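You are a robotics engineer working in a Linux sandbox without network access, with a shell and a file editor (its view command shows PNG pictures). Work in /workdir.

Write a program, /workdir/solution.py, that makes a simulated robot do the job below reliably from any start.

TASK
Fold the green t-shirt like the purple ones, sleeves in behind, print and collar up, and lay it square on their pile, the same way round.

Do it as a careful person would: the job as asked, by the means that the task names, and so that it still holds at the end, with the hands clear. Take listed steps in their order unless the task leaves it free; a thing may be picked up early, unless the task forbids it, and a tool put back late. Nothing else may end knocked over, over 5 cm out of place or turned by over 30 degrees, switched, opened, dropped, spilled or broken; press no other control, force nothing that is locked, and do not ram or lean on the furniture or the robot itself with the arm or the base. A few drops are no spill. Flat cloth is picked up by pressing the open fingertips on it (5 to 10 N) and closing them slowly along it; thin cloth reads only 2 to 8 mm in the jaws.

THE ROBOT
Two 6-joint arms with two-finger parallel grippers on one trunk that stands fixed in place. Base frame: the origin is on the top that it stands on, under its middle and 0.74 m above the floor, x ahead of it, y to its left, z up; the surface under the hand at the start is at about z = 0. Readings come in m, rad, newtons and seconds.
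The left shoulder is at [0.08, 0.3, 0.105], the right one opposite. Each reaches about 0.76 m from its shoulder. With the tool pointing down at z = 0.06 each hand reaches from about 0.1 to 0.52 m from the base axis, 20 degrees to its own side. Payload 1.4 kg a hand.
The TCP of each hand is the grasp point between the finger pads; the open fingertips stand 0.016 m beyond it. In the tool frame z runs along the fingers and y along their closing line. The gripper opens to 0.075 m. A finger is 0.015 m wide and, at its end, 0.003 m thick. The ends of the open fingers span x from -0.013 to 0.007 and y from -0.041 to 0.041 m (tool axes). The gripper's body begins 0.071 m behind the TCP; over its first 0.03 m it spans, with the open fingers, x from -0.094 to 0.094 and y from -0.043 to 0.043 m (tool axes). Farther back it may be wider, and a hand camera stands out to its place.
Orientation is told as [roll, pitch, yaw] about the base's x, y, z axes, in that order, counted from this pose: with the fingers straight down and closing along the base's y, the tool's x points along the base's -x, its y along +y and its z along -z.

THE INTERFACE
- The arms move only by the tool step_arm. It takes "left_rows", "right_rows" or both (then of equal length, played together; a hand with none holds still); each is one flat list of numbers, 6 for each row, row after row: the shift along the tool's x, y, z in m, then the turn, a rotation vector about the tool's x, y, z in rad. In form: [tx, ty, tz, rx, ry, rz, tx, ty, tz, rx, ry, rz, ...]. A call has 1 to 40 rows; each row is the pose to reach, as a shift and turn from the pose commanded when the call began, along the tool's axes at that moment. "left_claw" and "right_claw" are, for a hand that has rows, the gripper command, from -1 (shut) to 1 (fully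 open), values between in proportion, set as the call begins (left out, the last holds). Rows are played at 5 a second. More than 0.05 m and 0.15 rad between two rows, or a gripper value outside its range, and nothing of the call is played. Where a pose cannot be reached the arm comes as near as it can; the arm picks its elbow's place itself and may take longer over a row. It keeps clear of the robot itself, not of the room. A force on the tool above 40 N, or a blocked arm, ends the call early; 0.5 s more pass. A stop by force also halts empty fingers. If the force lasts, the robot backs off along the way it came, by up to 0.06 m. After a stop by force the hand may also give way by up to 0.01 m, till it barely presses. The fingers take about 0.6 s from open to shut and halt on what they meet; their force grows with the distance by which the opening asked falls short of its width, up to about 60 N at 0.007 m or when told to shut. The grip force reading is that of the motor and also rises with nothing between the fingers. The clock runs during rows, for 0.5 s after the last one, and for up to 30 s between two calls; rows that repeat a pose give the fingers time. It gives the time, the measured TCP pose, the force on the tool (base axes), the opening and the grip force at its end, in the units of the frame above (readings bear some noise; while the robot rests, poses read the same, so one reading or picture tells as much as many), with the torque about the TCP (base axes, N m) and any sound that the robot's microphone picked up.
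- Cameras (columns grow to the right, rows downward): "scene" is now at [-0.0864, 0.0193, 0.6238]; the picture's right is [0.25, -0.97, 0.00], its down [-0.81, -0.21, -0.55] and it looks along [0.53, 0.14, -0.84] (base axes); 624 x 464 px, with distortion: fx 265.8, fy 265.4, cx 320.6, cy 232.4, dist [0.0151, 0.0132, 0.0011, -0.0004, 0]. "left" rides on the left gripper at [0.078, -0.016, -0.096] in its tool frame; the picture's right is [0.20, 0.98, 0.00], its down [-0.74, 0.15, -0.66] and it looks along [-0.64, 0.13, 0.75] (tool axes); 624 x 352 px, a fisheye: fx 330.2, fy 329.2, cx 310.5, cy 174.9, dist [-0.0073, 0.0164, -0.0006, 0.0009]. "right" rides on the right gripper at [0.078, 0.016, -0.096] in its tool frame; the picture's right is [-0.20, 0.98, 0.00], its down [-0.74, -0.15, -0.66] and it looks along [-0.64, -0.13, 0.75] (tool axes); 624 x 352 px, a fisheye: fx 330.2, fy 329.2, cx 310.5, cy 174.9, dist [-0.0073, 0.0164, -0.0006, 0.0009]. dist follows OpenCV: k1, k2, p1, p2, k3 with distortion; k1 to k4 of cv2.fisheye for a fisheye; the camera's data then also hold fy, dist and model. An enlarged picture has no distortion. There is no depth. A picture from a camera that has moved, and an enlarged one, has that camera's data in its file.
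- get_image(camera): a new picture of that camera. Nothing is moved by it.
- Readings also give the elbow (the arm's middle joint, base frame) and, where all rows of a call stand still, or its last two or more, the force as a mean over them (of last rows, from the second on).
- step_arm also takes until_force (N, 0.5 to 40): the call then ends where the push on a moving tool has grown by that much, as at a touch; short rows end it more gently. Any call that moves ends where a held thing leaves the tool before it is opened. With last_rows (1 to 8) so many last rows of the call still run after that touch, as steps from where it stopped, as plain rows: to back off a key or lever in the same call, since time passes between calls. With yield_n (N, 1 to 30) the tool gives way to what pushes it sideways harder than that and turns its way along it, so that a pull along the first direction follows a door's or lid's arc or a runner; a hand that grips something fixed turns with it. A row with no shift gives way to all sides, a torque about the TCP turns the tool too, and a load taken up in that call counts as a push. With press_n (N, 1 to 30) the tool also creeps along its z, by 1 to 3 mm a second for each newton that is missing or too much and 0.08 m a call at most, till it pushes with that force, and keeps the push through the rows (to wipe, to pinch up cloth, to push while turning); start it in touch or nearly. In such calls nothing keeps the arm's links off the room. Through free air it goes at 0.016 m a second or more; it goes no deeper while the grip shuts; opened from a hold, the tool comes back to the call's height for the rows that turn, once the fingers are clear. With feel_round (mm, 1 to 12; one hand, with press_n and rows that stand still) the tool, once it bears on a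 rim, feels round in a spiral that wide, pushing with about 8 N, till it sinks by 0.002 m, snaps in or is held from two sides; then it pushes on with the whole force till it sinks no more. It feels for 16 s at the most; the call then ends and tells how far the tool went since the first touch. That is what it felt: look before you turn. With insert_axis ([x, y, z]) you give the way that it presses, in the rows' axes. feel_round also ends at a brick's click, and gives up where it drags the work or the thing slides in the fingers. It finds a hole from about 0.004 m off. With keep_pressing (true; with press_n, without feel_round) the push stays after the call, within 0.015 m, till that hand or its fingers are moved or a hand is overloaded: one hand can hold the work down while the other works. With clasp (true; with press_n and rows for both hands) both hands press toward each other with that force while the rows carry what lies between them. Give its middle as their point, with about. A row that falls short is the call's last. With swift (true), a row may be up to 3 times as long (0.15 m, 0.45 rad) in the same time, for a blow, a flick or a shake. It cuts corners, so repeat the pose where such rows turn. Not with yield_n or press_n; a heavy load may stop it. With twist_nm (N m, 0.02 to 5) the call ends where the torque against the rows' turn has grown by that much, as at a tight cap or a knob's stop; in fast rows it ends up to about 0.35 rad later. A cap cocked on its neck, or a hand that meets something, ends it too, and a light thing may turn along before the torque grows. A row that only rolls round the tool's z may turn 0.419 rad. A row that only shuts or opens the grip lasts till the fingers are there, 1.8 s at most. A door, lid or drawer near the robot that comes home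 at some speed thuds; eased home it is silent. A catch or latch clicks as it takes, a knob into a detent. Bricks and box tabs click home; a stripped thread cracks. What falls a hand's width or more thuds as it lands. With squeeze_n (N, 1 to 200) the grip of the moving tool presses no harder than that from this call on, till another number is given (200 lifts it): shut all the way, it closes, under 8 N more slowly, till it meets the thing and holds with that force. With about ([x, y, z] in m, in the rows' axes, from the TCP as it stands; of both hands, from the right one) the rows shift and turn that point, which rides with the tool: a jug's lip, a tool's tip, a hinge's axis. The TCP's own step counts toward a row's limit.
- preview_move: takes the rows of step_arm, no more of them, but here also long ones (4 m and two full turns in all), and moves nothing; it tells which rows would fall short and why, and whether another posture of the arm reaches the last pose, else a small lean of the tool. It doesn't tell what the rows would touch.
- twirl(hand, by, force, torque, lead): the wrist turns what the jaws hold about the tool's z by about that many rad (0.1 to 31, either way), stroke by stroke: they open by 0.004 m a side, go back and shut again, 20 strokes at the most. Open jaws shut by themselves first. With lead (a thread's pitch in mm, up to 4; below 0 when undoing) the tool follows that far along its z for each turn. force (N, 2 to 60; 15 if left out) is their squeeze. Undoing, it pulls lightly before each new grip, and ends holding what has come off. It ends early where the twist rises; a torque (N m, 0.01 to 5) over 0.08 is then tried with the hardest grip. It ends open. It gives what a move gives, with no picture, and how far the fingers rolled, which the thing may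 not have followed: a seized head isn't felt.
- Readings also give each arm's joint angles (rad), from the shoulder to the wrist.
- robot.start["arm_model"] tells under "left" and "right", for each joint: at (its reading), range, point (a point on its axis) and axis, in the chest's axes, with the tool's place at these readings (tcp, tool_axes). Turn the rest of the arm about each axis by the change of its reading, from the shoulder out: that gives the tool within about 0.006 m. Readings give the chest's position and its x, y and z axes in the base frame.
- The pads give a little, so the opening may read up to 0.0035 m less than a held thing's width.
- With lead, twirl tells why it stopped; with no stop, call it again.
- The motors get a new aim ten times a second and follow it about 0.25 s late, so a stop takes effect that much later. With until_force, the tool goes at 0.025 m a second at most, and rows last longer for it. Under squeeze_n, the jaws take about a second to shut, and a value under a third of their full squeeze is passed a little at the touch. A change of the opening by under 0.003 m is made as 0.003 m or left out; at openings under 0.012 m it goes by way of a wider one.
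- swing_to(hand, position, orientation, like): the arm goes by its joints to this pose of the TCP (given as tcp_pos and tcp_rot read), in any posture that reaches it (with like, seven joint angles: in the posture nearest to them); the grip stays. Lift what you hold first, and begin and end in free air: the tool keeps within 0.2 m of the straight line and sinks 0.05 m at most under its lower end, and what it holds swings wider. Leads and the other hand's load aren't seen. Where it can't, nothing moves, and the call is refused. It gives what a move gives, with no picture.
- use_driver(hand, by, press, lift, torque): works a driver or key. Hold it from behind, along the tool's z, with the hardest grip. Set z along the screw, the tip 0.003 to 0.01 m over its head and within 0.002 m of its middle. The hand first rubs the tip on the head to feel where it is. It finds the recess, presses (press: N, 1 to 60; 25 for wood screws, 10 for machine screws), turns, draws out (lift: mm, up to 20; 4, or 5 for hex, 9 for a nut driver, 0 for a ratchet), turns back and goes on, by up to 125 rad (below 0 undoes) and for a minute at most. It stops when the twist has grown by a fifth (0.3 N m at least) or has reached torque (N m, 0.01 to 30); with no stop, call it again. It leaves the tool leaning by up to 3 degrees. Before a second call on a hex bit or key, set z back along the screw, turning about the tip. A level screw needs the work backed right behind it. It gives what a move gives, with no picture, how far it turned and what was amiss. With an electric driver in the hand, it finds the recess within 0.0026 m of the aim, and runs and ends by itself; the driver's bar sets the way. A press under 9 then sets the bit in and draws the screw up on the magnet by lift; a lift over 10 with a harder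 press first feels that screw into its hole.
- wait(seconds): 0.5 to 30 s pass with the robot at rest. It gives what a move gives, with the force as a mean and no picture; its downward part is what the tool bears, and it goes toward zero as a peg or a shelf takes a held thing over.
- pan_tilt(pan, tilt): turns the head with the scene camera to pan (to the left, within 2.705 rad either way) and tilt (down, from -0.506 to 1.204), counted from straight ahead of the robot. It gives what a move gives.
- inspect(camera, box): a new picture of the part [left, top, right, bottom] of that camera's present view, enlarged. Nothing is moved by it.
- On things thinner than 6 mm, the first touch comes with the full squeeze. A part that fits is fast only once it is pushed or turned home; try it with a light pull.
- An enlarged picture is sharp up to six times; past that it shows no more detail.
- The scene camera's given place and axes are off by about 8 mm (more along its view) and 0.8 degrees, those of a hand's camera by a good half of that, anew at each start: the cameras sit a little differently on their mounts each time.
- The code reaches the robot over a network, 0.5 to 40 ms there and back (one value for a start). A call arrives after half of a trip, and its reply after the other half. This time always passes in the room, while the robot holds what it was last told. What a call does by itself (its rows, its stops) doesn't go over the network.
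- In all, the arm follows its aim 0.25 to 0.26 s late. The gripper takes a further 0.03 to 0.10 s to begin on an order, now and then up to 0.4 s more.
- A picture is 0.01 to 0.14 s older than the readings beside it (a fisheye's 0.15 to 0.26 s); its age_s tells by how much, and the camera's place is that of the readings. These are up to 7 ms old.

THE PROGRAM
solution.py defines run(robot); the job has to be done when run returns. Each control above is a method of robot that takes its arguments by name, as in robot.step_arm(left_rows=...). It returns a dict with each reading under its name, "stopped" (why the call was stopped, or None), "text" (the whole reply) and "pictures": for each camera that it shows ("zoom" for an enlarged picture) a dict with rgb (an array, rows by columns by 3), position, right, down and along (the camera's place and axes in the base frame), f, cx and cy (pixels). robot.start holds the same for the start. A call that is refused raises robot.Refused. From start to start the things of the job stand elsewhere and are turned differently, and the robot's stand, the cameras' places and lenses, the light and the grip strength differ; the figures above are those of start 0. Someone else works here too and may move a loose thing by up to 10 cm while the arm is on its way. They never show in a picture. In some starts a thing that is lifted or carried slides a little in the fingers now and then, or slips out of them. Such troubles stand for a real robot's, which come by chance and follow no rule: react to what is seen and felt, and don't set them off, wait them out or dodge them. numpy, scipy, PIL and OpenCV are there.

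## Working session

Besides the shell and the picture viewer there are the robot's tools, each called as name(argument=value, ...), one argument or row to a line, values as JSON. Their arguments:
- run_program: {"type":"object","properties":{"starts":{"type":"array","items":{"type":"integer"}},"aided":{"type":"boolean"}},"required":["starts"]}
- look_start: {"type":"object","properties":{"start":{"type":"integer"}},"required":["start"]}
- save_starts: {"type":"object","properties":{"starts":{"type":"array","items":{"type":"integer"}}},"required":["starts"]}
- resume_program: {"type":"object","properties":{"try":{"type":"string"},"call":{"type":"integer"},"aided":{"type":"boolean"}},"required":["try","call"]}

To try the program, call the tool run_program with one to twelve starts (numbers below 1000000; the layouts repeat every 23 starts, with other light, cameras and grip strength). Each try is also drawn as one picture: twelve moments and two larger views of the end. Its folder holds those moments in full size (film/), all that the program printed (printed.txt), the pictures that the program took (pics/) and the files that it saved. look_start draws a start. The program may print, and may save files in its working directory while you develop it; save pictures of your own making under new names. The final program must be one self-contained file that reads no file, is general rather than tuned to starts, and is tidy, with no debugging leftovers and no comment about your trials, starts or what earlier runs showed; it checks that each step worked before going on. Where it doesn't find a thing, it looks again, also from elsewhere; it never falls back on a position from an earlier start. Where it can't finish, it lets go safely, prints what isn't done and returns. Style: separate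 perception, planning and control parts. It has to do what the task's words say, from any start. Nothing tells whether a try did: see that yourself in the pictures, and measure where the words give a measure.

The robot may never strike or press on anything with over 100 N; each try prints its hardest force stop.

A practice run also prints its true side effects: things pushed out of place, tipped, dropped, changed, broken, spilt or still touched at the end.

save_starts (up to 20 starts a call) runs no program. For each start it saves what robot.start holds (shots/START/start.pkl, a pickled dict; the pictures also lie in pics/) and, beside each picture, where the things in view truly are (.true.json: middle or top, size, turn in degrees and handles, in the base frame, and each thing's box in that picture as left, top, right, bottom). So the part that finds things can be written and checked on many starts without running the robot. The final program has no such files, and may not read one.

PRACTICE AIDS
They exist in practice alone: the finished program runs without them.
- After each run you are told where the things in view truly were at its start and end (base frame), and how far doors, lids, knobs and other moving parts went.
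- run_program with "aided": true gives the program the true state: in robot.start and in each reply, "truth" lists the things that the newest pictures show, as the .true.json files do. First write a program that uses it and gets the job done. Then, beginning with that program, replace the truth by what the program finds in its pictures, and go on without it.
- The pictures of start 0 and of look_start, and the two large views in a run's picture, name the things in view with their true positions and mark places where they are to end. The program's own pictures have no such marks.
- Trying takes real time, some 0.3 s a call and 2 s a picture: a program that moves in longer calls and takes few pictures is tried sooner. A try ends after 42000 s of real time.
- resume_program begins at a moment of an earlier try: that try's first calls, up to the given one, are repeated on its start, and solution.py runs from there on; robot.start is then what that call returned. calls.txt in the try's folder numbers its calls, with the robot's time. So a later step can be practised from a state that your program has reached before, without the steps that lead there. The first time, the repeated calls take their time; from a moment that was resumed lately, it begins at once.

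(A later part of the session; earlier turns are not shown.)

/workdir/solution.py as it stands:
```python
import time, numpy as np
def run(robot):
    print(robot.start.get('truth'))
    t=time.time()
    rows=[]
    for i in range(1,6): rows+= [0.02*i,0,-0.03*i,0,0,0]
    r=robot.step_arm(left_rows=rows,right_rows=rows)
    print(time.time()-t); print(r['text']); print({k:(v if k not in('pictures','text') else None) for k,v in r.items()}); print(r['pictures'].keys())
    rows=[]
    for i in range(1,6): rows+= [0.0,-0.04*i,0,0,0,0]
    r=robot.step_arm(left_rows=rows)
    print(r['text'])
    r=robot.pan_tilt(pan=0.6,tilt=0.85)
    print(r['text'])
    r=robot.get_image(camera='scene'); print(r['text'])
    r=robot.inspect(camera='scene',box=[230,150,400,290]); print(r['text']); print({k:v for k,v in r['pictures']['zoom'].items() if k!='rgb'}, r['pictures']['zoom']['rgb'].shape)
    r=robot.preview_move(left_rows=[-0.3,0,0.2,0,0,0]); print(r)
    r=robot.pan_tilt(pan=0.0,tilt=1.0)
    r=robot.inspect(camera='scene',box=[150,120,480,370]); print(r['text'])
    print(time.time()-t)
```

View /workdir/runs/004_start0/pics/005_zoom.png

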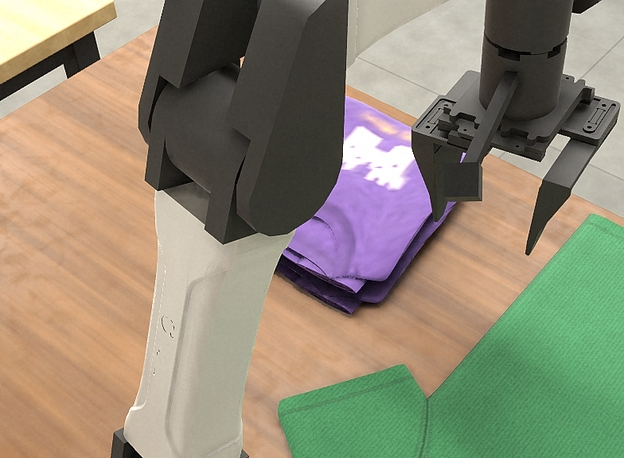

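View /workdir/runs/004_start0/film.png

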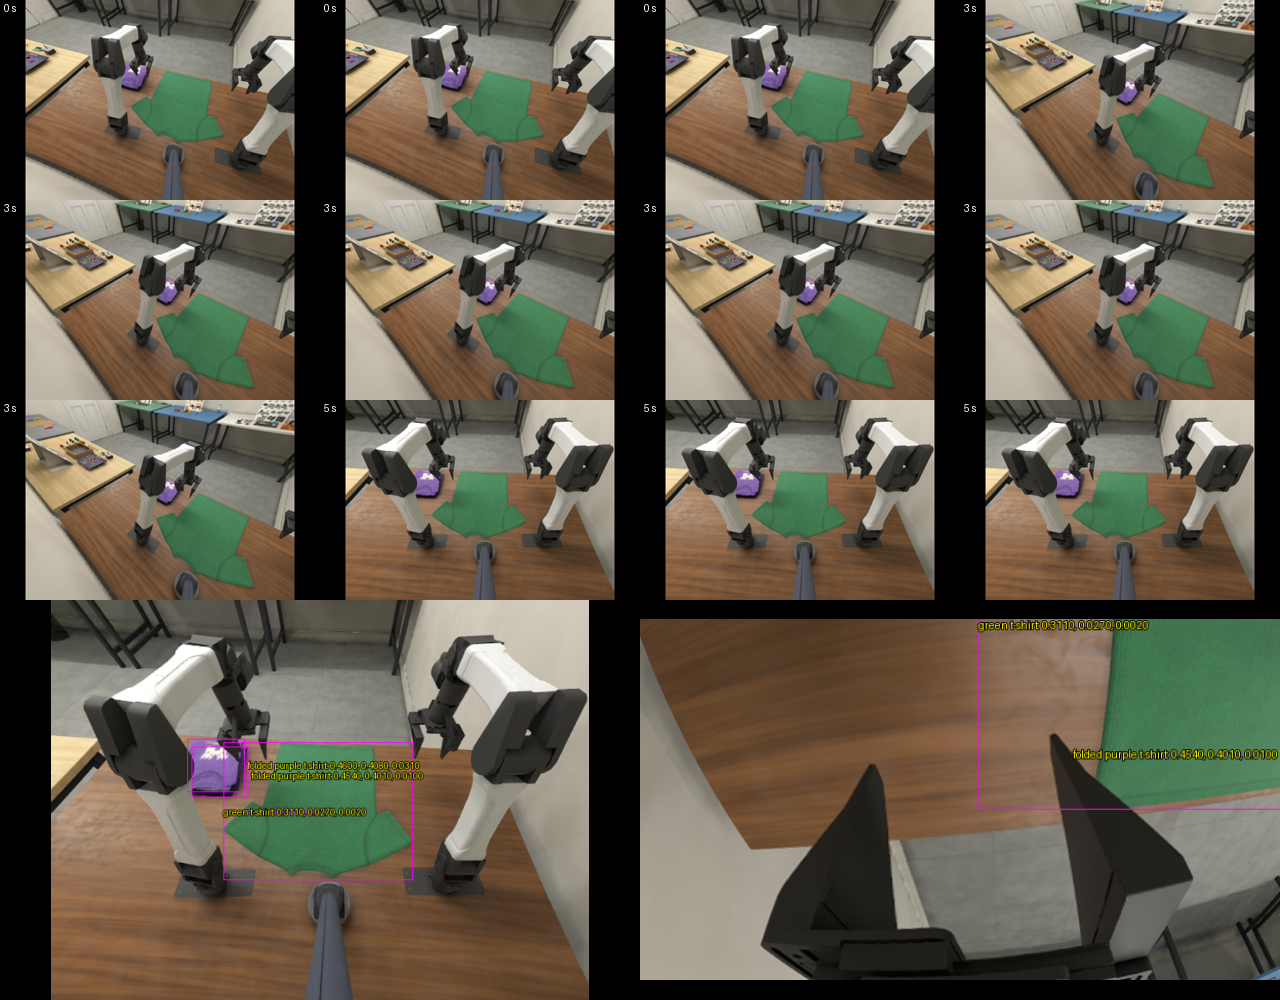

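```bash
mkdir -p /workdir/dev; cd /workdir/dev; cat > kin.py <<'EOF'
import math
import numpy as np
from scipy.spatial.transform import Rotation

DOWN = np.diag([-1.0, 1.0, -1.0])

def rot(v):
    return Rotation.from_rotvec(v).as_matrix()

def rotvec(R):
    return Rotation.from_matrix(R).as_rotvec()

def axis_rot(a, t):
    K = np.array([[0, -a[2], a[1]], [a[2], 0, -a[0]], [-a[1], a[0], 0]])
    return np.eye(3) + math.sin(t) * K + (1 - math.cos(t)) * K @ K

def from_rpy(rpy):
    return Rotation.from_euler("xyz", rpy).as_matrix() @ DOWN

class Chain:
    def __init__(self, model, chest):
        self.live = [i for i, a in enumerate(model["axis"]) if np.linalg.norm(a) > 0.5]
        pick = lambda key: np.array([model[key][i] for i in self.live], float)
        self.at, self.range = pick("at"), pick("range")
        self.axis = pick("axis"); self.axis /= np.linalg.norm(self.axis, axis=1)[:, None]
        self.point = pick("point") + chest
        self.tcp = np.array(model["tcp"]) + chest
        self.tool = Rotation.from_matrix(np.array(model["tool_axes"]).T).as_matrix()

    def forward(self, q):
        R, t = np.eye(3), np.zeros(3)
        axes, points = [], []
        for a, p, d in zip(self.axis, self.point, q - self.at):
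            axes.append(R @ a); points.append(R @ p + t)
            Rj = axis_rot(a, d)
            t = t + R @ (p - Rj @ p)
            R = R @ Rj
        return R @ self.tcp + t, R @ self.tool, np.array(axes), np.array(points)

    def solve(self, pos, R, q=None, margin=0.03, iters=40):
        if q is None:
            q = self.at.copy()
            d = pos - self.point[0]
            q[0] = math.atan2(d[1], d[0]) * self.axis[0][2]
        lo, hi = self.range[:, 0] + margin, self.range[:, 1] - margin
        for _ in range(iters):
            p, Rq, axes, points = self.forward(q)
            e = np.r_[pos - p, 0.2 * rotvec(R @ Rq.T)]
            if e @ e < 1e-8: break
            J = np.vstack([np.cross(axes, p - points).T, 0.2 * axes.T])
            dq = np.linalg.solve(J.T @ J + 1e-4 * np.eye(6), J.T @ e)
            q = np.clip(q + dq * min(1, 0.4 / np.abs(dq).max()), lo, hi)
        return q, float(np.linalg.norm(e))
EOF
cat > reach.py <<'EOF'
from kin import *
import pickle
s=pickle.load(open('../shots/0/start.pkl','rb'))
c=Chain(s['arm_model']['left'],np.array(s['chest position']))
print('tilt range (deg) by radius from base axis & height')
print('   r  '+''.join('   z=%.2f  '%z for z in (0.016,0.06,0.12,0.2,0.3,0.4,0.5)))
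for r in np.arange(0.08,0.80,0.04):
    line='%.2f '%r
    for z in (0.016,0.06,0.12,0.2,0.3,0.4,0.5):
        ok=[]
        for t in range(-45,101,5):
            R=rot([0,-math.radians(t),0])@DOWN
            q,e=c.solve(np.array([0.06+r,0.3,z]),R,iters=60)
            if e<1e-3: ok.append(t)
        line+=('%4d..%3d  '%(ok[0],ok[-1]) if ok else '    -      ')
    print(line)
EOF
python3 reach.py
```

```text
tilt range (deg) by radius from base axis & height
   r     z=0.02     z=0.06     z=0.12     z=0.20     z=0.30     z=0.40     z=0.50  
0.08  -45.. 30   -45.. 40    -5.. 45    35.. 65    55.. 85    70..100    85..100  
0.12  -45.. 40   -45.. 45   -15.. 55    20.. 70    45.. 90    65..100    80..100  
0.16  -45.. 50   -40.. 55   -15.. 60    15.. 75    40.. 95    60..100    80..100  
0.20  -45.. 50   -35.. 65   -15.. 70    10.. 85    35..100    55..100    75..100  
0.24  -35.. 55   -25.. 65   -10.. 80    10..100    35..100    55..100    75..100  
0.28  -30.. 60   -20.. 70   -10.. 80    10..100    30..100    55..100    75..100  
0.32  -25.. 70   -15.. 75    -5.. 85    10..100    30..100    55..100    75..100  
0.36  -15.. 75   -10.. 85     0.. 95    15..100    35..100    55..100    75..100  
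0.40  -10.. 80    -5.. 85     5.. 95    20..100    35..100    55..100    80..100  
0.44    0.. 80     0.. 85    10.. 95    25..100    40..100    60..100    80..100  
0.48    5.. 85    10.. 90    15.. 95    30..100    45..100    65..100    85..100  
0.52   15.. 90    20.. 95    25..100    35..100    50..100    70..100    90..100  
0.56   25.. 90    25.. 95    35..100    45..100    60..100    75..100    95..100  
0.60   30.. 95    35..100    40..100    50..100    65..100    80..100      -      
0.64   40..100    45..100    50..100    60..100    75..100    90..100      -      
0.68   50..100    55..100    60..100    70..100    80..100   100..100      -      
0.72   65..100    65..100    70..100    80..100    95..100      -          -      
0.76   80..100    80..100    85..100    95..100      -          -          -      
```

```bash
cd /workdir/dev; cat > ctl0.py <<'EOF'

SIDES = ("left", "right")

def lean(yaw, tilt, roll=0.0):
    """Tool axes: fingers lean by tilt toward the azimuth yaw, rolled about themselves."""
    return rot([0, 0, yaw]) @ rot([0, -tilt, 0]) @ DOWN @ rot([0, 0, roll])

class Rig:
    def __init__(self, robot):
        self.robot = robot
        self.last = robot.start
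        self.cmd = {}
        for s in SIDES:
            self.cmd[s] = self.pose(s)
    def pose(self, s):
        return np.array(self.last[s + "_tcp_pos"]), from_rpy(self.last[s + "_tcp_rot"])
    def show(self, tag):
        r = self.last
        print(tag, 't=%.1f' % r['clock'], r.get('stopped'), *[
            '| %s pos %s cmd %s rot %s F %s gap %.4f gf %.1f' % (s[0], r[s+'_tcp_pos'], self.cmd[s][0].round(3).tolist(), r[s+'_tcp_rot'], r[s+'_ft_force'], r[s+'_finger_gap'], r[s+'_finger_force']) for s in SIDES if s in self.used])
        for line in r['text'].split('\n'):
            k = line.split(':')[0]
            if not (k.startswith(('left_', 'right_', 'chest', 'head', 'clock')) or 'joints allow' in k): print('     ', line)
    def play(self, paths, tag='', claw=None, **opt):
        n = max(len(p) for p in paths.values())
        self.used = list(paths)
        for i in range(0, n, 40):
            args = dict(opt)
            for s, p in paths.items():
                p = (p + [p[-1]] * (n - len(p)))[i:i + 40]
                p0, R0 = self.cmd[s]
                args[s + "_rows"] = [float(v) for pos, R in p for v in np.r_[R0.T @ (pos - p0), rotvec(R0.T @ R)]]
                if claw is not None: args[s + "_claw"] = claw
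                self.cmd[s] = p[-1]
            self.last = self.robot.step_arm(**args)
        self.show(tag)
        return self.last
    def move(self, goals, speed=0.2, tag='', **opt):
        """goals: side -> list of (pos, R), same length"""
        paths = {s: [] for s in goals}
        at = {s: self.cmd[s] for s in goals}
        for k in range(len(next(iter(goals.values())))):
            n = 1
            for s, g in goals.items():
                n = max(n, math.ceil(np.linalg.norm(np.array(g[k][0]) - at[s][0]) / (speed * 0.2)), math.ceil(np.linalg.norm(rotvec(at[s][1].T @ g[k][1])) / 0.14))
            for s, g in goals.items():
                p0, R0 = at[s]; p1, R1 = np.array(g[k][0], float), g[k][1]
                w = rotvec(R0.T @ R1)
                paths[s] += [(p0 + (p1 - p0) * i / n, R0 @ rot(w * i / n)) for i in range(1, n + 1)]
                at[s] = (p1, R1)
        return self.play(paths, tag=tag, **opt)
    def hold(self, sides, n, tag='', **opt):
        return self.play({s: [self.cmd[s]] * n for s in sides}, tag=tag, **opt)
    def snap(self, box=None, cam='scene'):
        r = self.robot.inspect(camera=cam, box=box) if box else self.robot.get_image(camera=cam)
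        if 'truth' in r:
            for t in r['truth']:
                if 'green' in t['name']: print('   truth', t)
        return r
    def zoom_at(self, p, half=0.12):
        c = self.scene
        d = np.array(p) - c['position']
        z = d @ c['along']
        u, v = c['cx'] + c['f'] * (d @ c['right']) / z, c['cy'] + c['f'] * (d @ c['down']) / z
        h = c['f'] * half / z
        return self.snap([int(max(0, u - h * 1.3)), int(max(0, v - h)), int(min(623, u + h * 1.3)), int(min(463, v + h))])
    def head(self, pan, tilt):
        self.robot.pan_tilt(pan=pan, tilt=tilt)
        self.scene = self.robot.get_image(camera='scene')['pictures']['scene']
EOF
cat > e1.py <<'EOF'
def run(robot):
    import time
    t0=time.time()
    g = Rig(robot)
    g.head(0.0, 1.0)
    R = lean(math.radians(0), 0)
    p = np.array([0.21,-0.205,0.0])
    up = lambda z: p+[0,0,z]
    g.move({'right': [(up(0.08), R), (up(0.035), R)]}, claw=0.2, tag='above')
    g.zoom_at(p); g.snap(cam='right')
    g.hold(['right'], 10, press_n=7, tag='press')
    g.zoom_at(p,0.07); g.snap(cam='right')
    g.hold(['right'], 8, press_n=7, claw=-1, squeeze_n=60, tag='shut')
    g.zoom_at(p,0.07); g.snap(cam='right')
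    g.move({'right': [(up(0.10), R)]}, speed=0.1, tag='lift')
    g.zoom_at(up(0.05),0.12); g.snap(cam='right')
    g.move({'right': [(up(0.14)+[0,0.1,0], R)]}, speed=0.1, tag='over')
    g.zoom_at([0.3,0,0],0.3)
    g.move({'right': [(up(0.08)+[0,0.2,0], R),(up(0.05)+[0,0.25,0], R)]}, speed=0.1, tag='over')
    g.zoom_at([0.3,0,0],0.3)
    g.hold(['right'], 4, claw=0.2, tag='open')
    g.move({'right': [(up(0.13)+[0,0.25,0], R),(np.array([0.3,-0.3,0.12]), R)]}, speed=0.2, tag='away')
    g.zoom_at([0.3,0,0],0.3)
    print(time.time()-t0)
EOF
cat kin.py ctl0.py e1.py > ../solution.py
cat > mont.py <<'EOF'
import sys,glob,cv2,numpy as np,os
def main(run,pat='*',cols=3,w=624,first=0,last=999):
    d=sorted(glob.glob('/workdir/runs/%s*'%run))[-1]
    fs=[f for f in sorted(glob.glob(d+'/pics/'+pat+'.png')) if not os.path.basename(f).startswith('000')][first:last]
    h=int(w*464/624)
    ims=[]
    for f in fs:
        im=cv2.imread(f); s=min(w/im.shape[1],h/im.shape[0]); im=cv2.resize(im,None,fx=s,fy=s,interpolation=cv2.INTER_AREA)
        o=np.zeros((h,w,3),np.uint8); o[:im.shape[0],:im.shape[1]]=im[:h,:w]
        cv2.putText(o,os.path.basename(f),(4,16),0,0.5,(0,255,255),1); ims.append(o)
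    while len(ims)%cols: ims.append(np.zeros((h,w,3),np.uint8))
    cv2.imwrite('/workdir/pics/m.png',np.vstack([np.hstack(ims[i:i+cols]) for i in range(0,len(ims),cols)]))
    print(d,len(fs))
a=sys.argv[1:]
main(a[0],*(a[1:2]),*map(int,a[2:]))
EOF
```

```text
(no output)
```

run_program(
  starts=[0],
  aided=true,
)

```text
start 0: the program ran to its end; ended at 19 s after 21 calls; force stops 0; side effects: none; picture: runs/005_start0/film.png
truly, at the start (base frame, m): green t-shirt middle [0.311, 0.027, 0.002], its own corners (two of the hem, then the upper outer ends) [[0.586, 0.185, 0.002], [0.554, -0.178, 0.003], [0.16, -0.235, 0.003], [0.209, 0.311, 0.003]], the middle of its top edge [0.088, 0.047, 0.002], 100% lying open; folded purple t-shirt middle [0.46, 0.408, 0.031], turned 89.0 degrees; folded purple t-shirt middle [0.454, 0.401, 0.01], turned 87.0 degrees
truly, at the end (base frame, m): green t-shirt middle [0.305, 0.043, 0.004], its own corners (two of the hem, then the upper outer ends) [[0.575, 0.175, 0.002], [0.491, -0.169, 0.002], [0.17, 0.0, 0.019], [0.196, 0.29, 0.001]], the middle of its top edge [0.088, 0.023, 0.002], 80% lying open; folded purple t-shirt middle [0.46, 0.408, 0.031], turned 89.0 degrees; folded purple t-shirt middle [0.454, 0.401, 0.01], turned 87.0 degrees
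ies_open': 1.0, 'neck': [0.089, 0.029, 0.002]}
lift t=10.6 None | r pos [0.2119, -0.2052, 0.0637] cmd [0.21, -0.205, 0.1] rot [0.005, 0.0, 0.0] F [0.7, -1.7, -4.5] gap 0.0027 gf 59.7
   truth {'name': 'green t-shirt', 'centre': [0.309, 0.012, 0.007], 'corners': [[0.556, -0.183, 0.002], [0.576, 0.18, 0.002], [0.196, 0.291, 0.002], [0.164, -0.227, 0.034]], 'top_z': 0.063, 'own_corners': [[0.576, 0.18, 0.002], [0.556, -0.183, 0.002], [0.185, -0.238, 0.032], [0.196, 0.291, 0.002]], 'lies_open': 1.0, 'neck': [0.09, 0.019, 0.002]}
   truth {'name': 'green t-shirt', 'centre': [0.309, 0.011, 0.007], 'corners': [[0.556, -0.184, 0.002], [0.575, 0.18, 0.002], [0.196, 0.29, 0.002], [0.163, -0.228, 0.035]], 'top_z': 0.063, 'own_corners': [[0.575, 0.18, 0.002], [0.556, -0.184, 0.002], [0.184, -0.238, 0.032], [0.196, 0.29, 0.002]], 'lies_open': 1.0, 'neck': [0.09, 0.019, 0.002]}
over t=12.4 None | r pos [0.2104, -0.1061, 0.1092] cmd [0.21, -0.105, 0.14] rot [0.024, -0.014, 0.016] F [-2.7, -6.0, -3.2] gap 0.0027 gf 60.1
   truth {'name': 'green t-shirt', 'centre': [0.308, 0.02, 0.011], 'corners': [[0.575, 0.178, 0.002], [0.195, 0.289, 0.002], [0.109, -0.127, 0.005], [0.545, -0.186, 0.002]], 'top_z': 0.108, 'own_corners': [[0.575, 0.178, 0.002], [0.545, -0.186, 0.002], [0.176, -0.129, 0.07], [0.195, 0.289, 0.002]], 'lies_open': 0.91, 'neck': [0.09, 0.018, 0.002]}
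over t=14.7 None | r pos [0.2063, 0.0353, 0.0274] cmd [0.21, 0.045, 0.05] rot [-0.009, 0.017, 0.012] F [-3.0, -8.9, -0.3] gap 0.0027 gf 60.6
   truth {'name': 'green t-shirt', 'centre': [0.305, 0.043, 0.004], 'corners': [[0.575, 0.175, 0.002], [0.196, 0.29, 0.001], [0.1, -0.083, 0.003], [0.491, -0.169, 0.003]], 'top_z': 0.027, 'own_corners': [[0.575, 0.175, 0.002], [0.491, -0.169, 0.003], [0.173, 0.001, 0.018], [0.196, 0.29, 0.001]], 'lies_open': 0.79, 'neck': [0.088, 0.023, 0.002]}
open t=16.7 None | r pos [0.2066, 0.0352, 0.0283] cmd [0.21, 0.045, 0.05] rot [-0.007, 0.019, 0.009] F [-1.2, -2.3, 0.0] gap 0.0449 gf 0.1
away t=19.4 None | r pos [0.2912, -0.2965, 0.0896] cmd [0.3, -0.3, 0.12] rot [-0.004, 0.024, -0.037] F [-4.0, -0.2, -1.4] gap 0.0449 gf 0.1
   truth {'name': 'green t-shirt', 'centre': [0.305, 0.043, 0.004], 'corners': [[0.575, 0.175, 0.002], [0.196, 0.29, 0.001], [0.103, -0.089, 0.008], [0.491, -0.169, 0.002]], 'top_z': 0.028, 'own_corners': [[0.575, 0.175, 0.002], [0.491, -0.169, 0.002], [0.17, 0.0, 0.019], [0.196, 0.29, 0.001]], 'lies_open': 0.8, 'neck': [0.088, 0.023, 0.002]}
152.69514274597168
```

```bash
cd /workdir/dev; grep -v truth ../runs/005_start0/printed.txt; python3 mont.py 005 '*' 4 480
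```

```text
above t=3.4 None | r pos [0.2051, -0.2063, 0.0418] cmd [0.21, -0.205, 0.035] rot [0.009, 0.016, 0.0] F [0.9, -2.8, 3.6] gap 0.0449 gf 0.0
press t=6.0 None | r pos [0.2087, -0.2044, 0.0177] cmd [0.21, -0.205, 0.035] rot [0.014, 0.002, 0.0] F [0.0, -2.5, 11.0] gap 0.0449 gf 0.1
shut t=9.2 None | r pos [0.2089, -0.2058, 0.0174] cmd [0.21, -0.205, 0.035] rot [0.005, 0.002, 0.0] F [-0.6, -2.0, 11.4] gap 0.0027 gf 59.8
lift t=10.6 None | r pos [0.2119, -0.2052, 0.0637] cmd [0.21, -0.205, 0.1] rot [0.005, 0.0, 0.0] F [0.7, -1.7, -4.5] gap 0.0027 gf 59.7
over t=12.4 None | r pos [0.2104, -0.1061, 0.1092] cmd [0.21, -0.105, 0.14] rot [0.024, -0.014, 0.016] F [-2.7, -6.0, -3.2] gap 0.0027 gf 60.1
over t=14.7 None | r pos [0.2063, 0.0353, 0.0274] cmd [0.21, 0.045, 0.05] rot [-0.009, 0.017, 0.012] F [-3.0, -8.9, -0.3] gap 0.0027 gf 60.6
open t=16.7 None | r pos [0.2066, 0.0352, 0.0283] cmd [0.21, 0.045, 0.05] rot [-0.007, 0.019, 0.009] F [-1.2, -2.3, 0.0] gap 0.0449 gf 0.1
away t=19.4 None | r pos [0.2912, -0.2965, 0.0896] cmd [0.3, -0.3, 0.12] rot [-0.004, 0.024, -0.037] F [-4.0, -0.2, -1.4] gap 0.0449 gf 0.1
152.69514274597168
/workdir/runs/005_start0 12
```

View /workdir/pics/m.png

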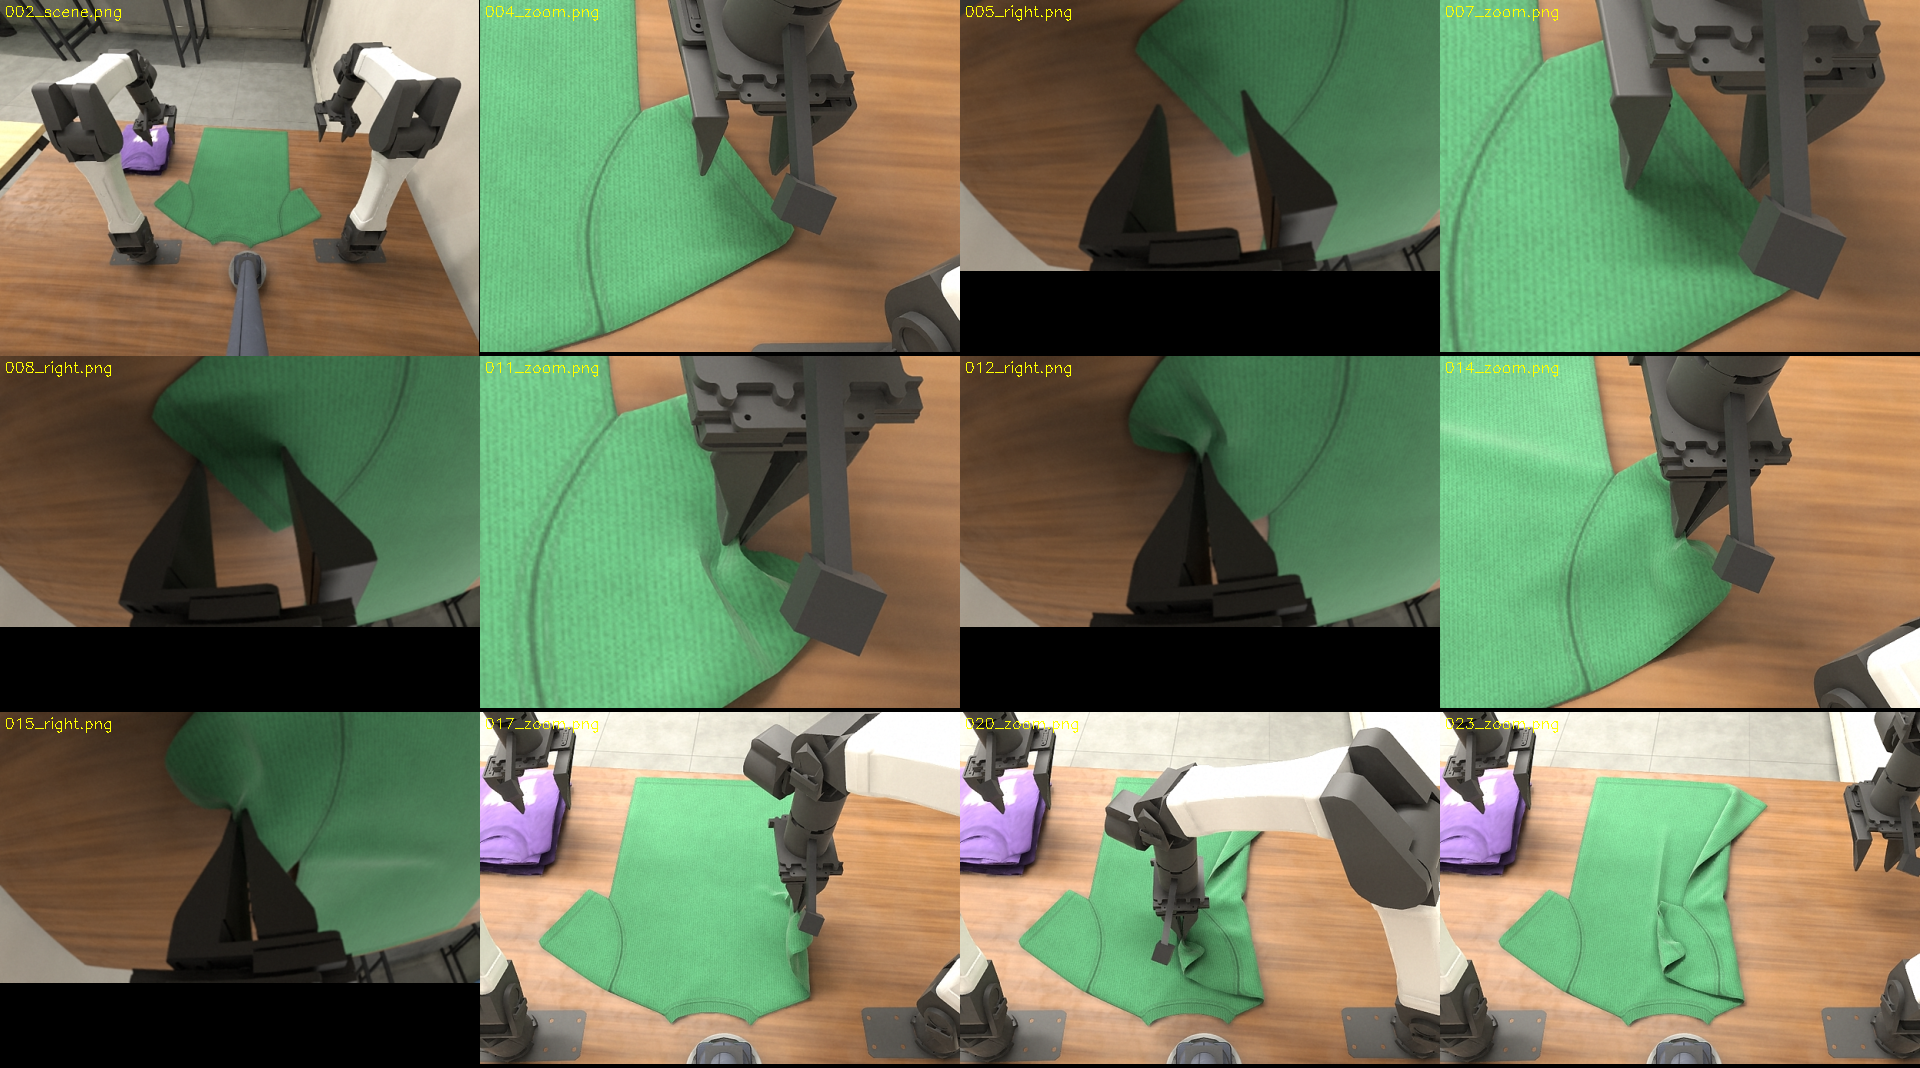

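```bash
cd /workdir/dev; python3 -c "
import cv2,numpy as np
a=cv2.imread('../runs/005_start0/pics/023_zoom.png'); b=cv2.imread('../runs/005_start0/pics/011_zoom.png')
print(a.shape,b.shape)
cv2.imwrite('../pics/m.png',cv2.resize(a,None,fx=2.2,fy=2.2,interpolation=cv2.INTER_CUBIC))"; cat ../runs/005_start0/calls.txt; ls -la --time-style=full-iso ../runs/005_start0
```

```text
(458, 624, 3) (458, 624, 3)
1 1.2 s pan_tilt
2 1.2 s get_image
3 3.4 s step_arm
4 3.4 s inspect
5 3.4 s get_image
6 6.0 s step_arm
7 6.0 s inspect
8 6.0 s get_image
9 9.2 s step_arm
10 9.2 s inspect
11 9.2 s get_image
12 10.6 s step_arm
13 10.6 s inspect
14 10.6 s get_image
15 12.4 s step_arm
16 12.4 s inspect
17 14.7 s step_arm
18 14.8 s inspect
19 16.7 s step_arm
20 19.4 s step_arm
21 19.5 s inspect
total 1032
drwxr-xr-x 4 agent agent    4096 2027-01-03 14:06:36.095396802 +0000 .
drwxr-xr-x 5 agent agent    4096 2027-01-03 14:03:57.175403939 +0000 ..
-rw-r--r-- 1 agent agent     377 1970-01-01 00:00:00.000000000 +0000 calls.txt
drwxr-xr-x 2 agent agent    4096 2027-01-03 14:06:36.087396803 +0000 film
-rw-r--r-- 1 agent agent 1018666 1970-01-01 00:00:00.000000000 +0000 film.png
drwxr-xr-x 2 agent agent    4096 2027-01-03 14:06:30.550374795 +0000 pics
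-rw-r--r-- 1 agent agent    4972 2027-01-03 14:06:30.559397051 +0000 printed.txt
-rw-r--r-- 1 agent agent    6634 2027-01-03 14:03:57.181668102 +0000 solution.py
```

View /workdir/pics/m.png

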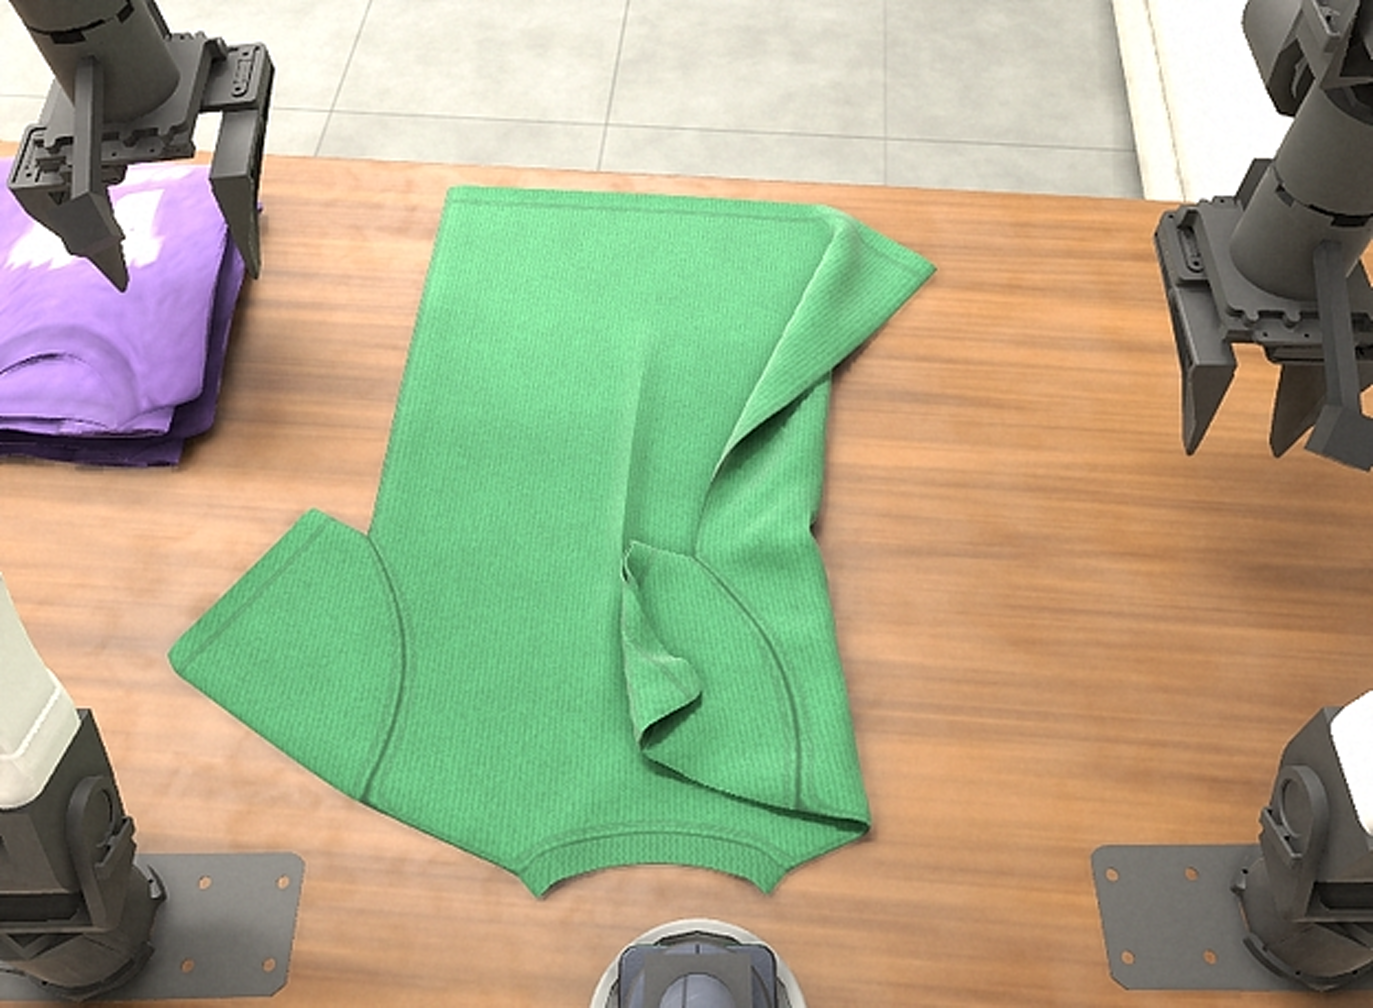

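```bash
which gcc g++ cc clang tcc rustc go as ld; python3 - <<'EOF'
import pkgutil
print(sorted(m.name for m in pkgutil.iter_modules() if 'site-packages' in str(m.module_finder.path)))
import json, numpy as np
for i in range(23):
    t=json.load(open(f'/workdir/shots/{i}/pics/000_scene.true.json'))['things'][1]
    c=np.array(t['centre'][:2]); a=np.radians(t['yaw']-90); u=np.array([np.cos(a),np.sin(a)]); v=np.array([-u[1],u[0]])
    B=np.array([0.06,-0.3])
    f=lambda s,w: np.linalg.norm(c+s*u+w*v-B)
    print(i,'near-right %.3f  mid-right %.3f far-right %.3f near-mid %.3f near-left %.3f'%(f(-.11,-.095),f(0,-.095),f(.11,-.095),f(-.11,0),f(-.11,.095)))
EOF
lscpu | head -20
```

```text
['OpenGL', 'PIL', 'absl', 'etils', 'fsspec', 'glfw', 'importlib_resources', 'mujoco', 'numpy', 'scipy', 'typing_extensions', 'zipp']
0 near-right 0.679  mid-right 0.731 far-right 0.795 near-mid 0.767 near-left 0.856
1 near-right 0.646  mid-right 0.711 far-right 0.786 near-mid 0.728 near-left 0.813
2 near-right 0.611  mid-right 0.658 far-right 0.718 near-mid 0.701 near-left 0.792
3 near-right 0.632  mid-right 0.672 far-right 0.726 near-mid 0.724 near-left 0.816
4 near-right 0.608  mid-right 0.640 far-right 0.689 near-mid 0.702 near-left 0.795
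5 near-right 0.668  mid-right 0.719 far-right 0.782 near-mid 0.756 near-left 0.846
6 near-right 0.644  mid-right 0.698 far-right 0.764 near-mid 0.731 near-left 0.820
7 near-right 0.655  mid-right 0.689 far-right 0.739 near-mid 0.748 near-left 0.841
8 near-right 0.659  mid-right 0.704 far-right 0.763 near-mid 0.749 near-left 0.840
9 near-right 0.647  mid-right 0.699 far-right 0.763 near-mid 0.735 near-left 0.824
10 near-right 0.333  mid-right 0.438 far-right 0.545 near-mid 0.376 near-left 0.436
11 near-right 0.562  mid-right 0.638 far-right 0.723 near-mid 0.637 near-left 0.718
12 near-right 0.627  mid-right 0.712 far-right 0.804 near-mid 0.694 near-left 0.767
13 near-right 0.652  mid-right 0.699 far-right 0.760 near-mid 0.741 near-left 0.832
14 near-right 0.592  mid-right 0.662 far-right 0.742 near-mid 0.671 near-left 0.754
15 near-right 0.705  mid-right 0.734 far-right 0.778 near-mid 0.798 near-left 0.892
16 near-right 0.658  mid-right 0.699 far-right 0.754 near-mid 0.749 near-left 0.841
17 near-right 0.604  mid-right 0.656 far-right 0.722 near-mid 0.692 near-left 0.781
18 near-right 0.676  mid-right 0.720 far-right 0.777 near-mid 0.767 near-left 0.858
19 near-right 0.635  mid-right 0.670 far-right 0.721 near-mid 0.727 near-left 0.820
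20 near-right 0.682  mid-right 0.711 far-right 0.756 near-mid 0.775 near-left 0.869
21 near-right 0.627  mid-right 0.668 far-right 0.724 near-mid 0.718 near-left 0.810
22 near-right 0.668  mid-right 0.720 far-right 0.784 near-mid 0.755 near-left 0.845which: no gcc in (/usr/local/sbin:/usr/local/bin:/usr/sbin:/usr/bin:/sbin:/bin)
which: no g++ in (/usr/local/sbin:/usr/local/bin:/usr/sbin:/usr/bin:/sbin:/bin)
which: no cc in (/usr/local/sbin:/usr/local/bin:/usr/sbin:/usr/bin:/sbin:/bin)
which: no clang in (/usr/local/sbin:/usr/local/bin:/usr/sbin:/usr/bin:/sbin:/bin)
which: no tcc in (/usr/local/sbin:/usr/local/bin:/usr/sbin:/usr/bin:/sbin:/bin)
which: no rustc in (/usr/local/sbin:/usr/local/bin:/usr/sbin:/usr/bin:/sbin:/bin)
which: no go in (/usr/local/sbin:/usr/local/bin:/usr/sbin:/usr/bin:/sbin:/bin)
which: no as in (/usr/local/sbin:/usr/local/bin:/usr/sbin:/usr/bin:/sbin:/bin)
which: no ld in (/usr/local/sbin:/usr/local/bin:/usr/sbin:/usr/bin:/sbin:/bin)
bash: lscpu: command not found
```

```bash
cd /workdir/dev; cat > per0.py <<'EOF'
import cv2, numpy as np, pickle, json
def project(pic, P):
    d = P - pic['position']
    x, y, z = d @ pic['right'], d @ pic['down'], d @ pic['along']
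    z = np.maximum(z, 1e-3)
    x, y = x / z, y / z
    if pic.get('model') == 'radial':
        k1, k2, p1, p2, k3 = pic['dist']; r2 = x * x + y * y
        s = 1 + k1 * r2 + k2 * r2 ** 2 + k3 * r2 ** 3
        x, y = x * s + 2 * p1 * x * y + p2 * (r2 + 2 * x * x), y * s + p1 * (r2 + 2 * y * y) + 2 * p2 * x * y
    elif pic.get('model') == 'fisheye':
        r = np.hypot(x, y) + 1e-9; t = np.arctan(r); k = pic['dist']
        s = t * (1 + k[0] * t**2 + k[1] * t**4 + k[2] * t**6 + k[3] * t**8) / r
        x, y = x * s, y * s
    return np.stack([pic['cx'] + pic['f'] * x, pic['cy'] + pic.get('fy', pic['f']) * y], -1)
def top(pic, z=0.002, x0=0.7, x1=-0.05, y0=0.6, y1=-0.45, res=0.001):
    X, Y = np.meshgrid(np.arange(x0, x1, -res), np.arange(y0, y1, -res), indexing='ij')
    uv = project(pic, np.stack([X, Y, np.full_like(X, z)], -1)).astype(np.float32)
    return cv2.remap(pic['rgb'], uv[..., 0], uv[..., 1], cv2.INTER_CUBIC)
def load(f):
    p = json.load(open(f[:-4] + '.json')); p = {k: np.array(v) if isinstance(v, list) else v for k, v in p.items()}
    p['rgb'] = cv2.imread(f)[..., ::-1].copy(); return p
EOF
python3 - <<'EOF'
from per0 import *
out=[]
for i in (0,3,4,9):
    s=pickle.load(open(f'../shots/{i}/start.pkl','rb')); t=json.load(open(f'../shots/{i}/pics/000_scene.true.json'))['things']
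    im=top(s['pictures']['scene'])[...,::-1].copy()
    px=lambda p:(int(round((0.6-p[1])*1000)),int(round((0.7-p[0])*1000)))
    for p in t[0]['own_corners']+[t[0]['neck']]: cv2.circle(im,px(p),3,(0,0,255),-1)
    for y in(0.3,-0.3): cv2.circle(im,px((0.06,y)),3,(0,255,255),-1)
    out.append(im)
cv2.imwrite('../pics/m.png',cv2.resize(np.vstack([np.hstack(out[:2]),np.hstack(out[2:])]),None,fx=0.9,fy=0.9))
EOF
```

```text
(no output)
```

View /workdir/pics/m.png

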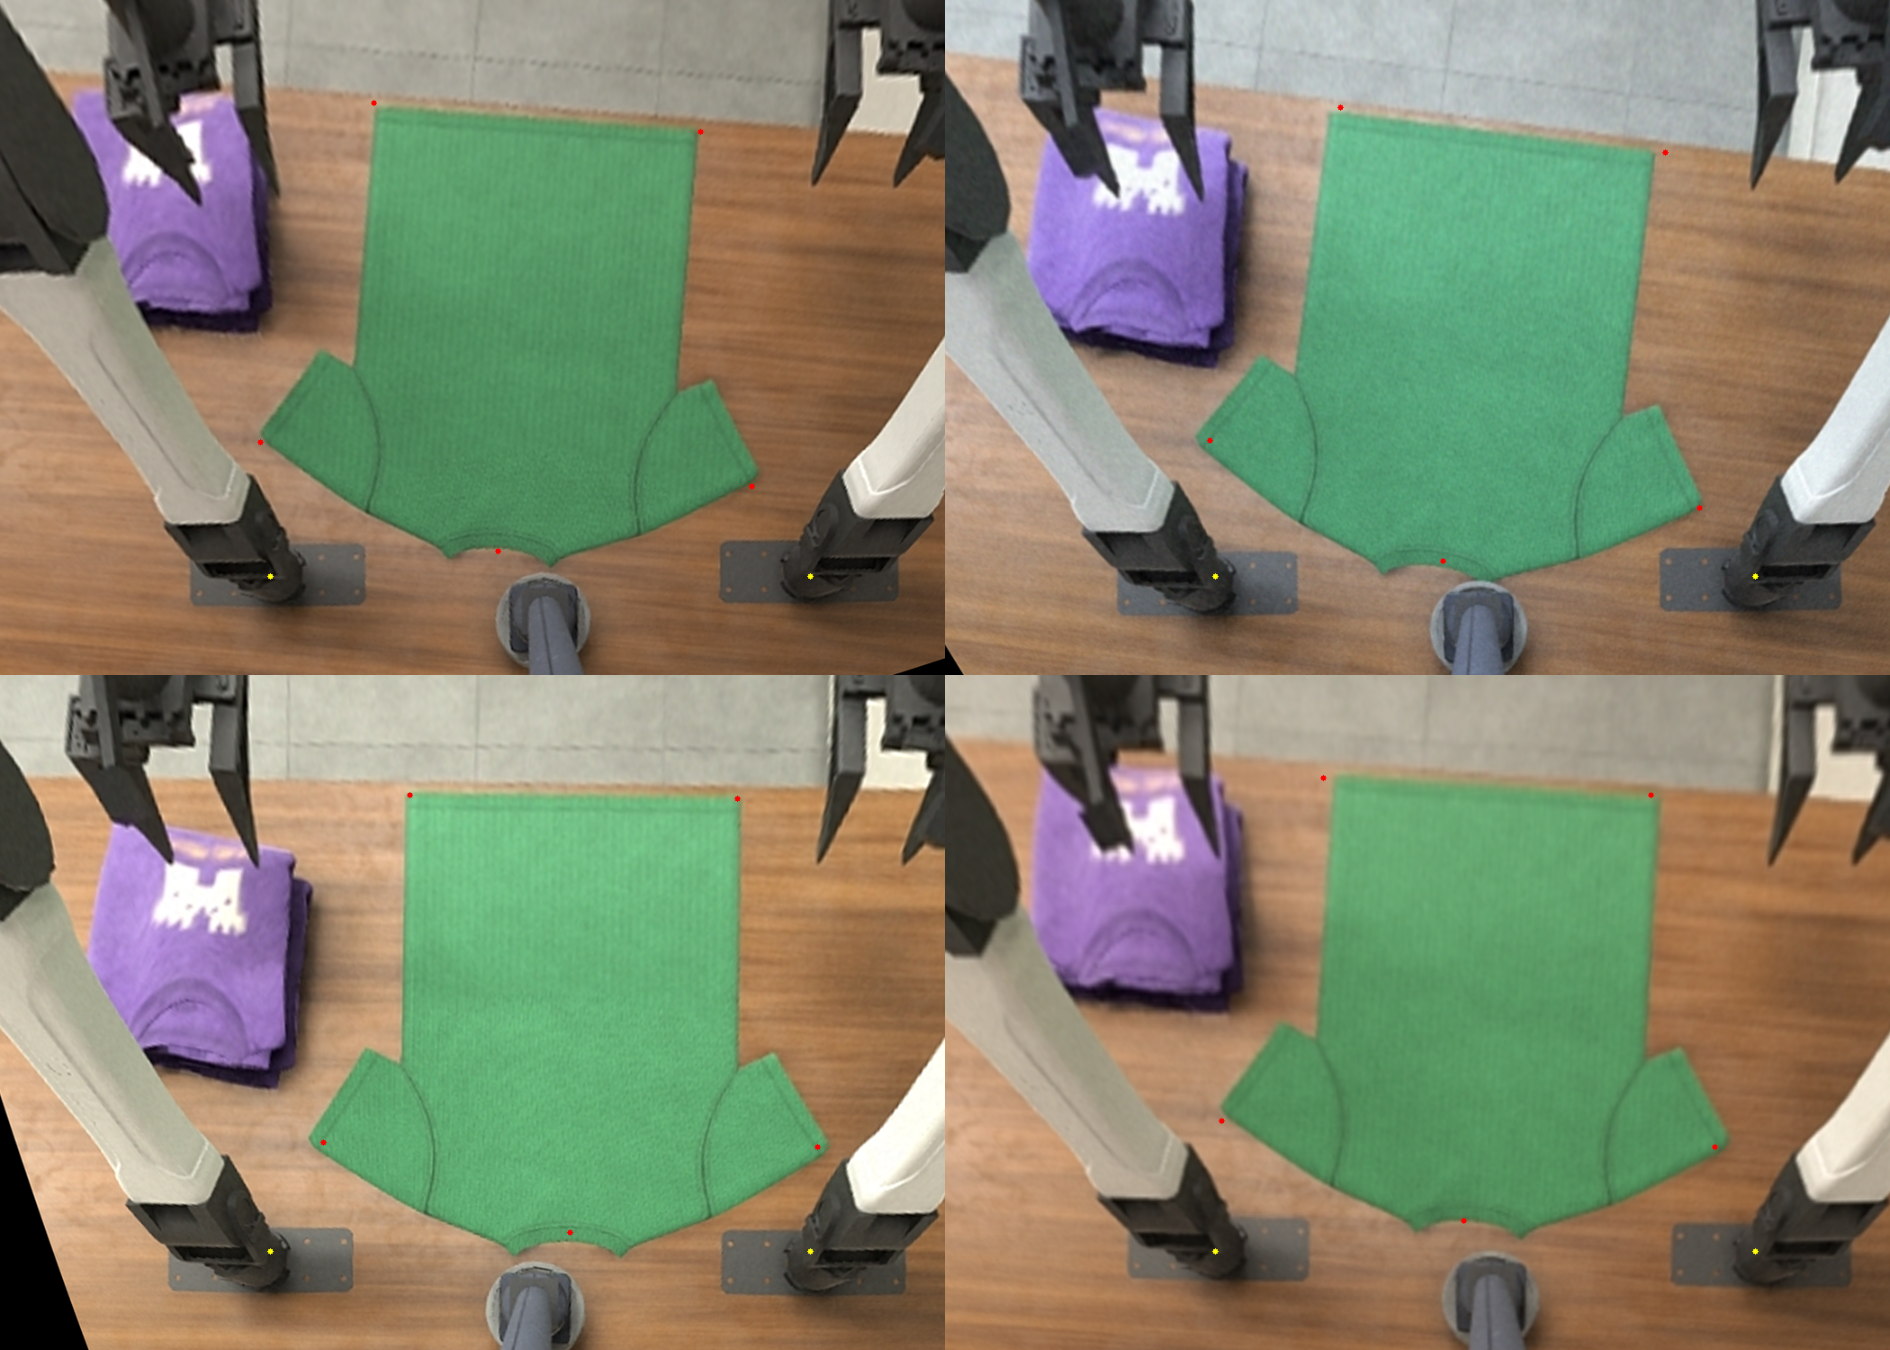

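```bash
cd /workdir/dev; cat >> kin.py <<'EOF'

    def nearest(self, pos, R, q=None, margin=0.06):
        """Joint angles that put the TCP at pos with its axes as near to R as the joints allow."""
        if q is None:
            q = self.at.copy()
            d = pos - self.point[0]
            q[0] = math.atan2(d[1], d[0]) * self.axis[0][2]
        lo, hi = self.range[:, 0] + margin, self.range[:, 1] - margin
        lo[2] = 0.5
        q = np.clip(q, lo, hi)
        for _ in range(60):
            p, Rq, axes, points = self.forward(q)
            e = np.r_[pos - p, 0.02 * rotvec(R @ Rq.T)]
            J = np.vstack([np.cross(axes, p - points).T, 0.02 * axes.T])
            free = np.ones(6, bool)
            while True:
                Jf = J * free
                dq = np.linalg.solve(Jf.T @ Jf + 2e-5 * np.eye(6), Jf.T @ e)
                stuck = free & (((q <= lo) & (dq < 0)) | ((q >= hi) & (dq > 0)))
                if not stuck.any(): break
                free &= ~stuck
            step = np.abs(dq).max()
            q = np.clip(q + dq * min(1, 0.3 / (step + 1e-12)), lo, hi)
            if step < 3e-4: break
        p, Rq, _, _ = self.forward(q)
        return q, p, Rq
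EOF
cat > e2.py <<'EOF'
def run(robot):
    import time, pickle
    t0=time.time()
    g = Rig(robot)
    ch={s:Chain(robot.start['arm_model'][s],np.array(robot.start['chest position'])) for s in SIDES}
    rng=np.random.default_rng(int(1000*abs(robot.start['head pan, tilt'][0])))
    log=[]
    q={s:ch[s].at for s in SIDES}
    last={s:g.cmd[s][0].copy() for s in SIDES}
    for k in range(30):
        paths={}
        goal={}
        for s,sg in zip(SIDES,(1,-1)):
            if k%3==2:
                p=last[s]+rng.uniform(-0.015,0.015,3)
                R=g.cmd[s][1]
            else:
                r=rng.uniform(0.25,0.62); a=sg*rng.uniform(-0.25,0.5)
                p=np.array([0.06+r*math.cos(a),0.3*sg+r*math.sin(a),rng.uniform(0.11,0.25)])
                R=lean(a+rng.uniform(-0.3,0.3),rng.uniform(0.2,0.7),rng.uniform(-0.5,0.5))
            goal[s]=(p,R); last[s]=p
        n=max(2,max(int(np.linalg.norm(goal[s][0]-g.cmd[s][0])/0.035)+1 for s in SIDES),max(int(np.linalg.norm(rotvec(goal[s][1].T@g.cmd[s][1]))/0.08)+1 for s in SIDES))
        qs={}
        for s in SIDES:
            q1,_,_=ch[s].nearest(*goal[s],q[s],margin=0.1)
            m=max(n,int(np.abs(q1-q[s]).max()/0.06)+1)
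            qs[s]=[q[s]+(q1-q[s])*i/m for i in range(1,m+1)]
            paths[s]=[ch[s].forward(x)[:2] for x in qs[s]]
            q[s]=q1
        g.play(paths)
        a={k:v for k,v in g.last.items() if k!='pictures'}
        g.last=robot.wait(seconds=0.5)
        log.append((qs,dict(g.cmd),a,{k:v for k,v in g.last.items() if k!='pictures'}))
    pickle.dump((robot.start['arm_model'],log),open('log.pkl','wb'))
    print(t0,time.time())
EOF
cat kin.py ctl0.py e2.py > ../solution.py
```

```text
(no output)
```

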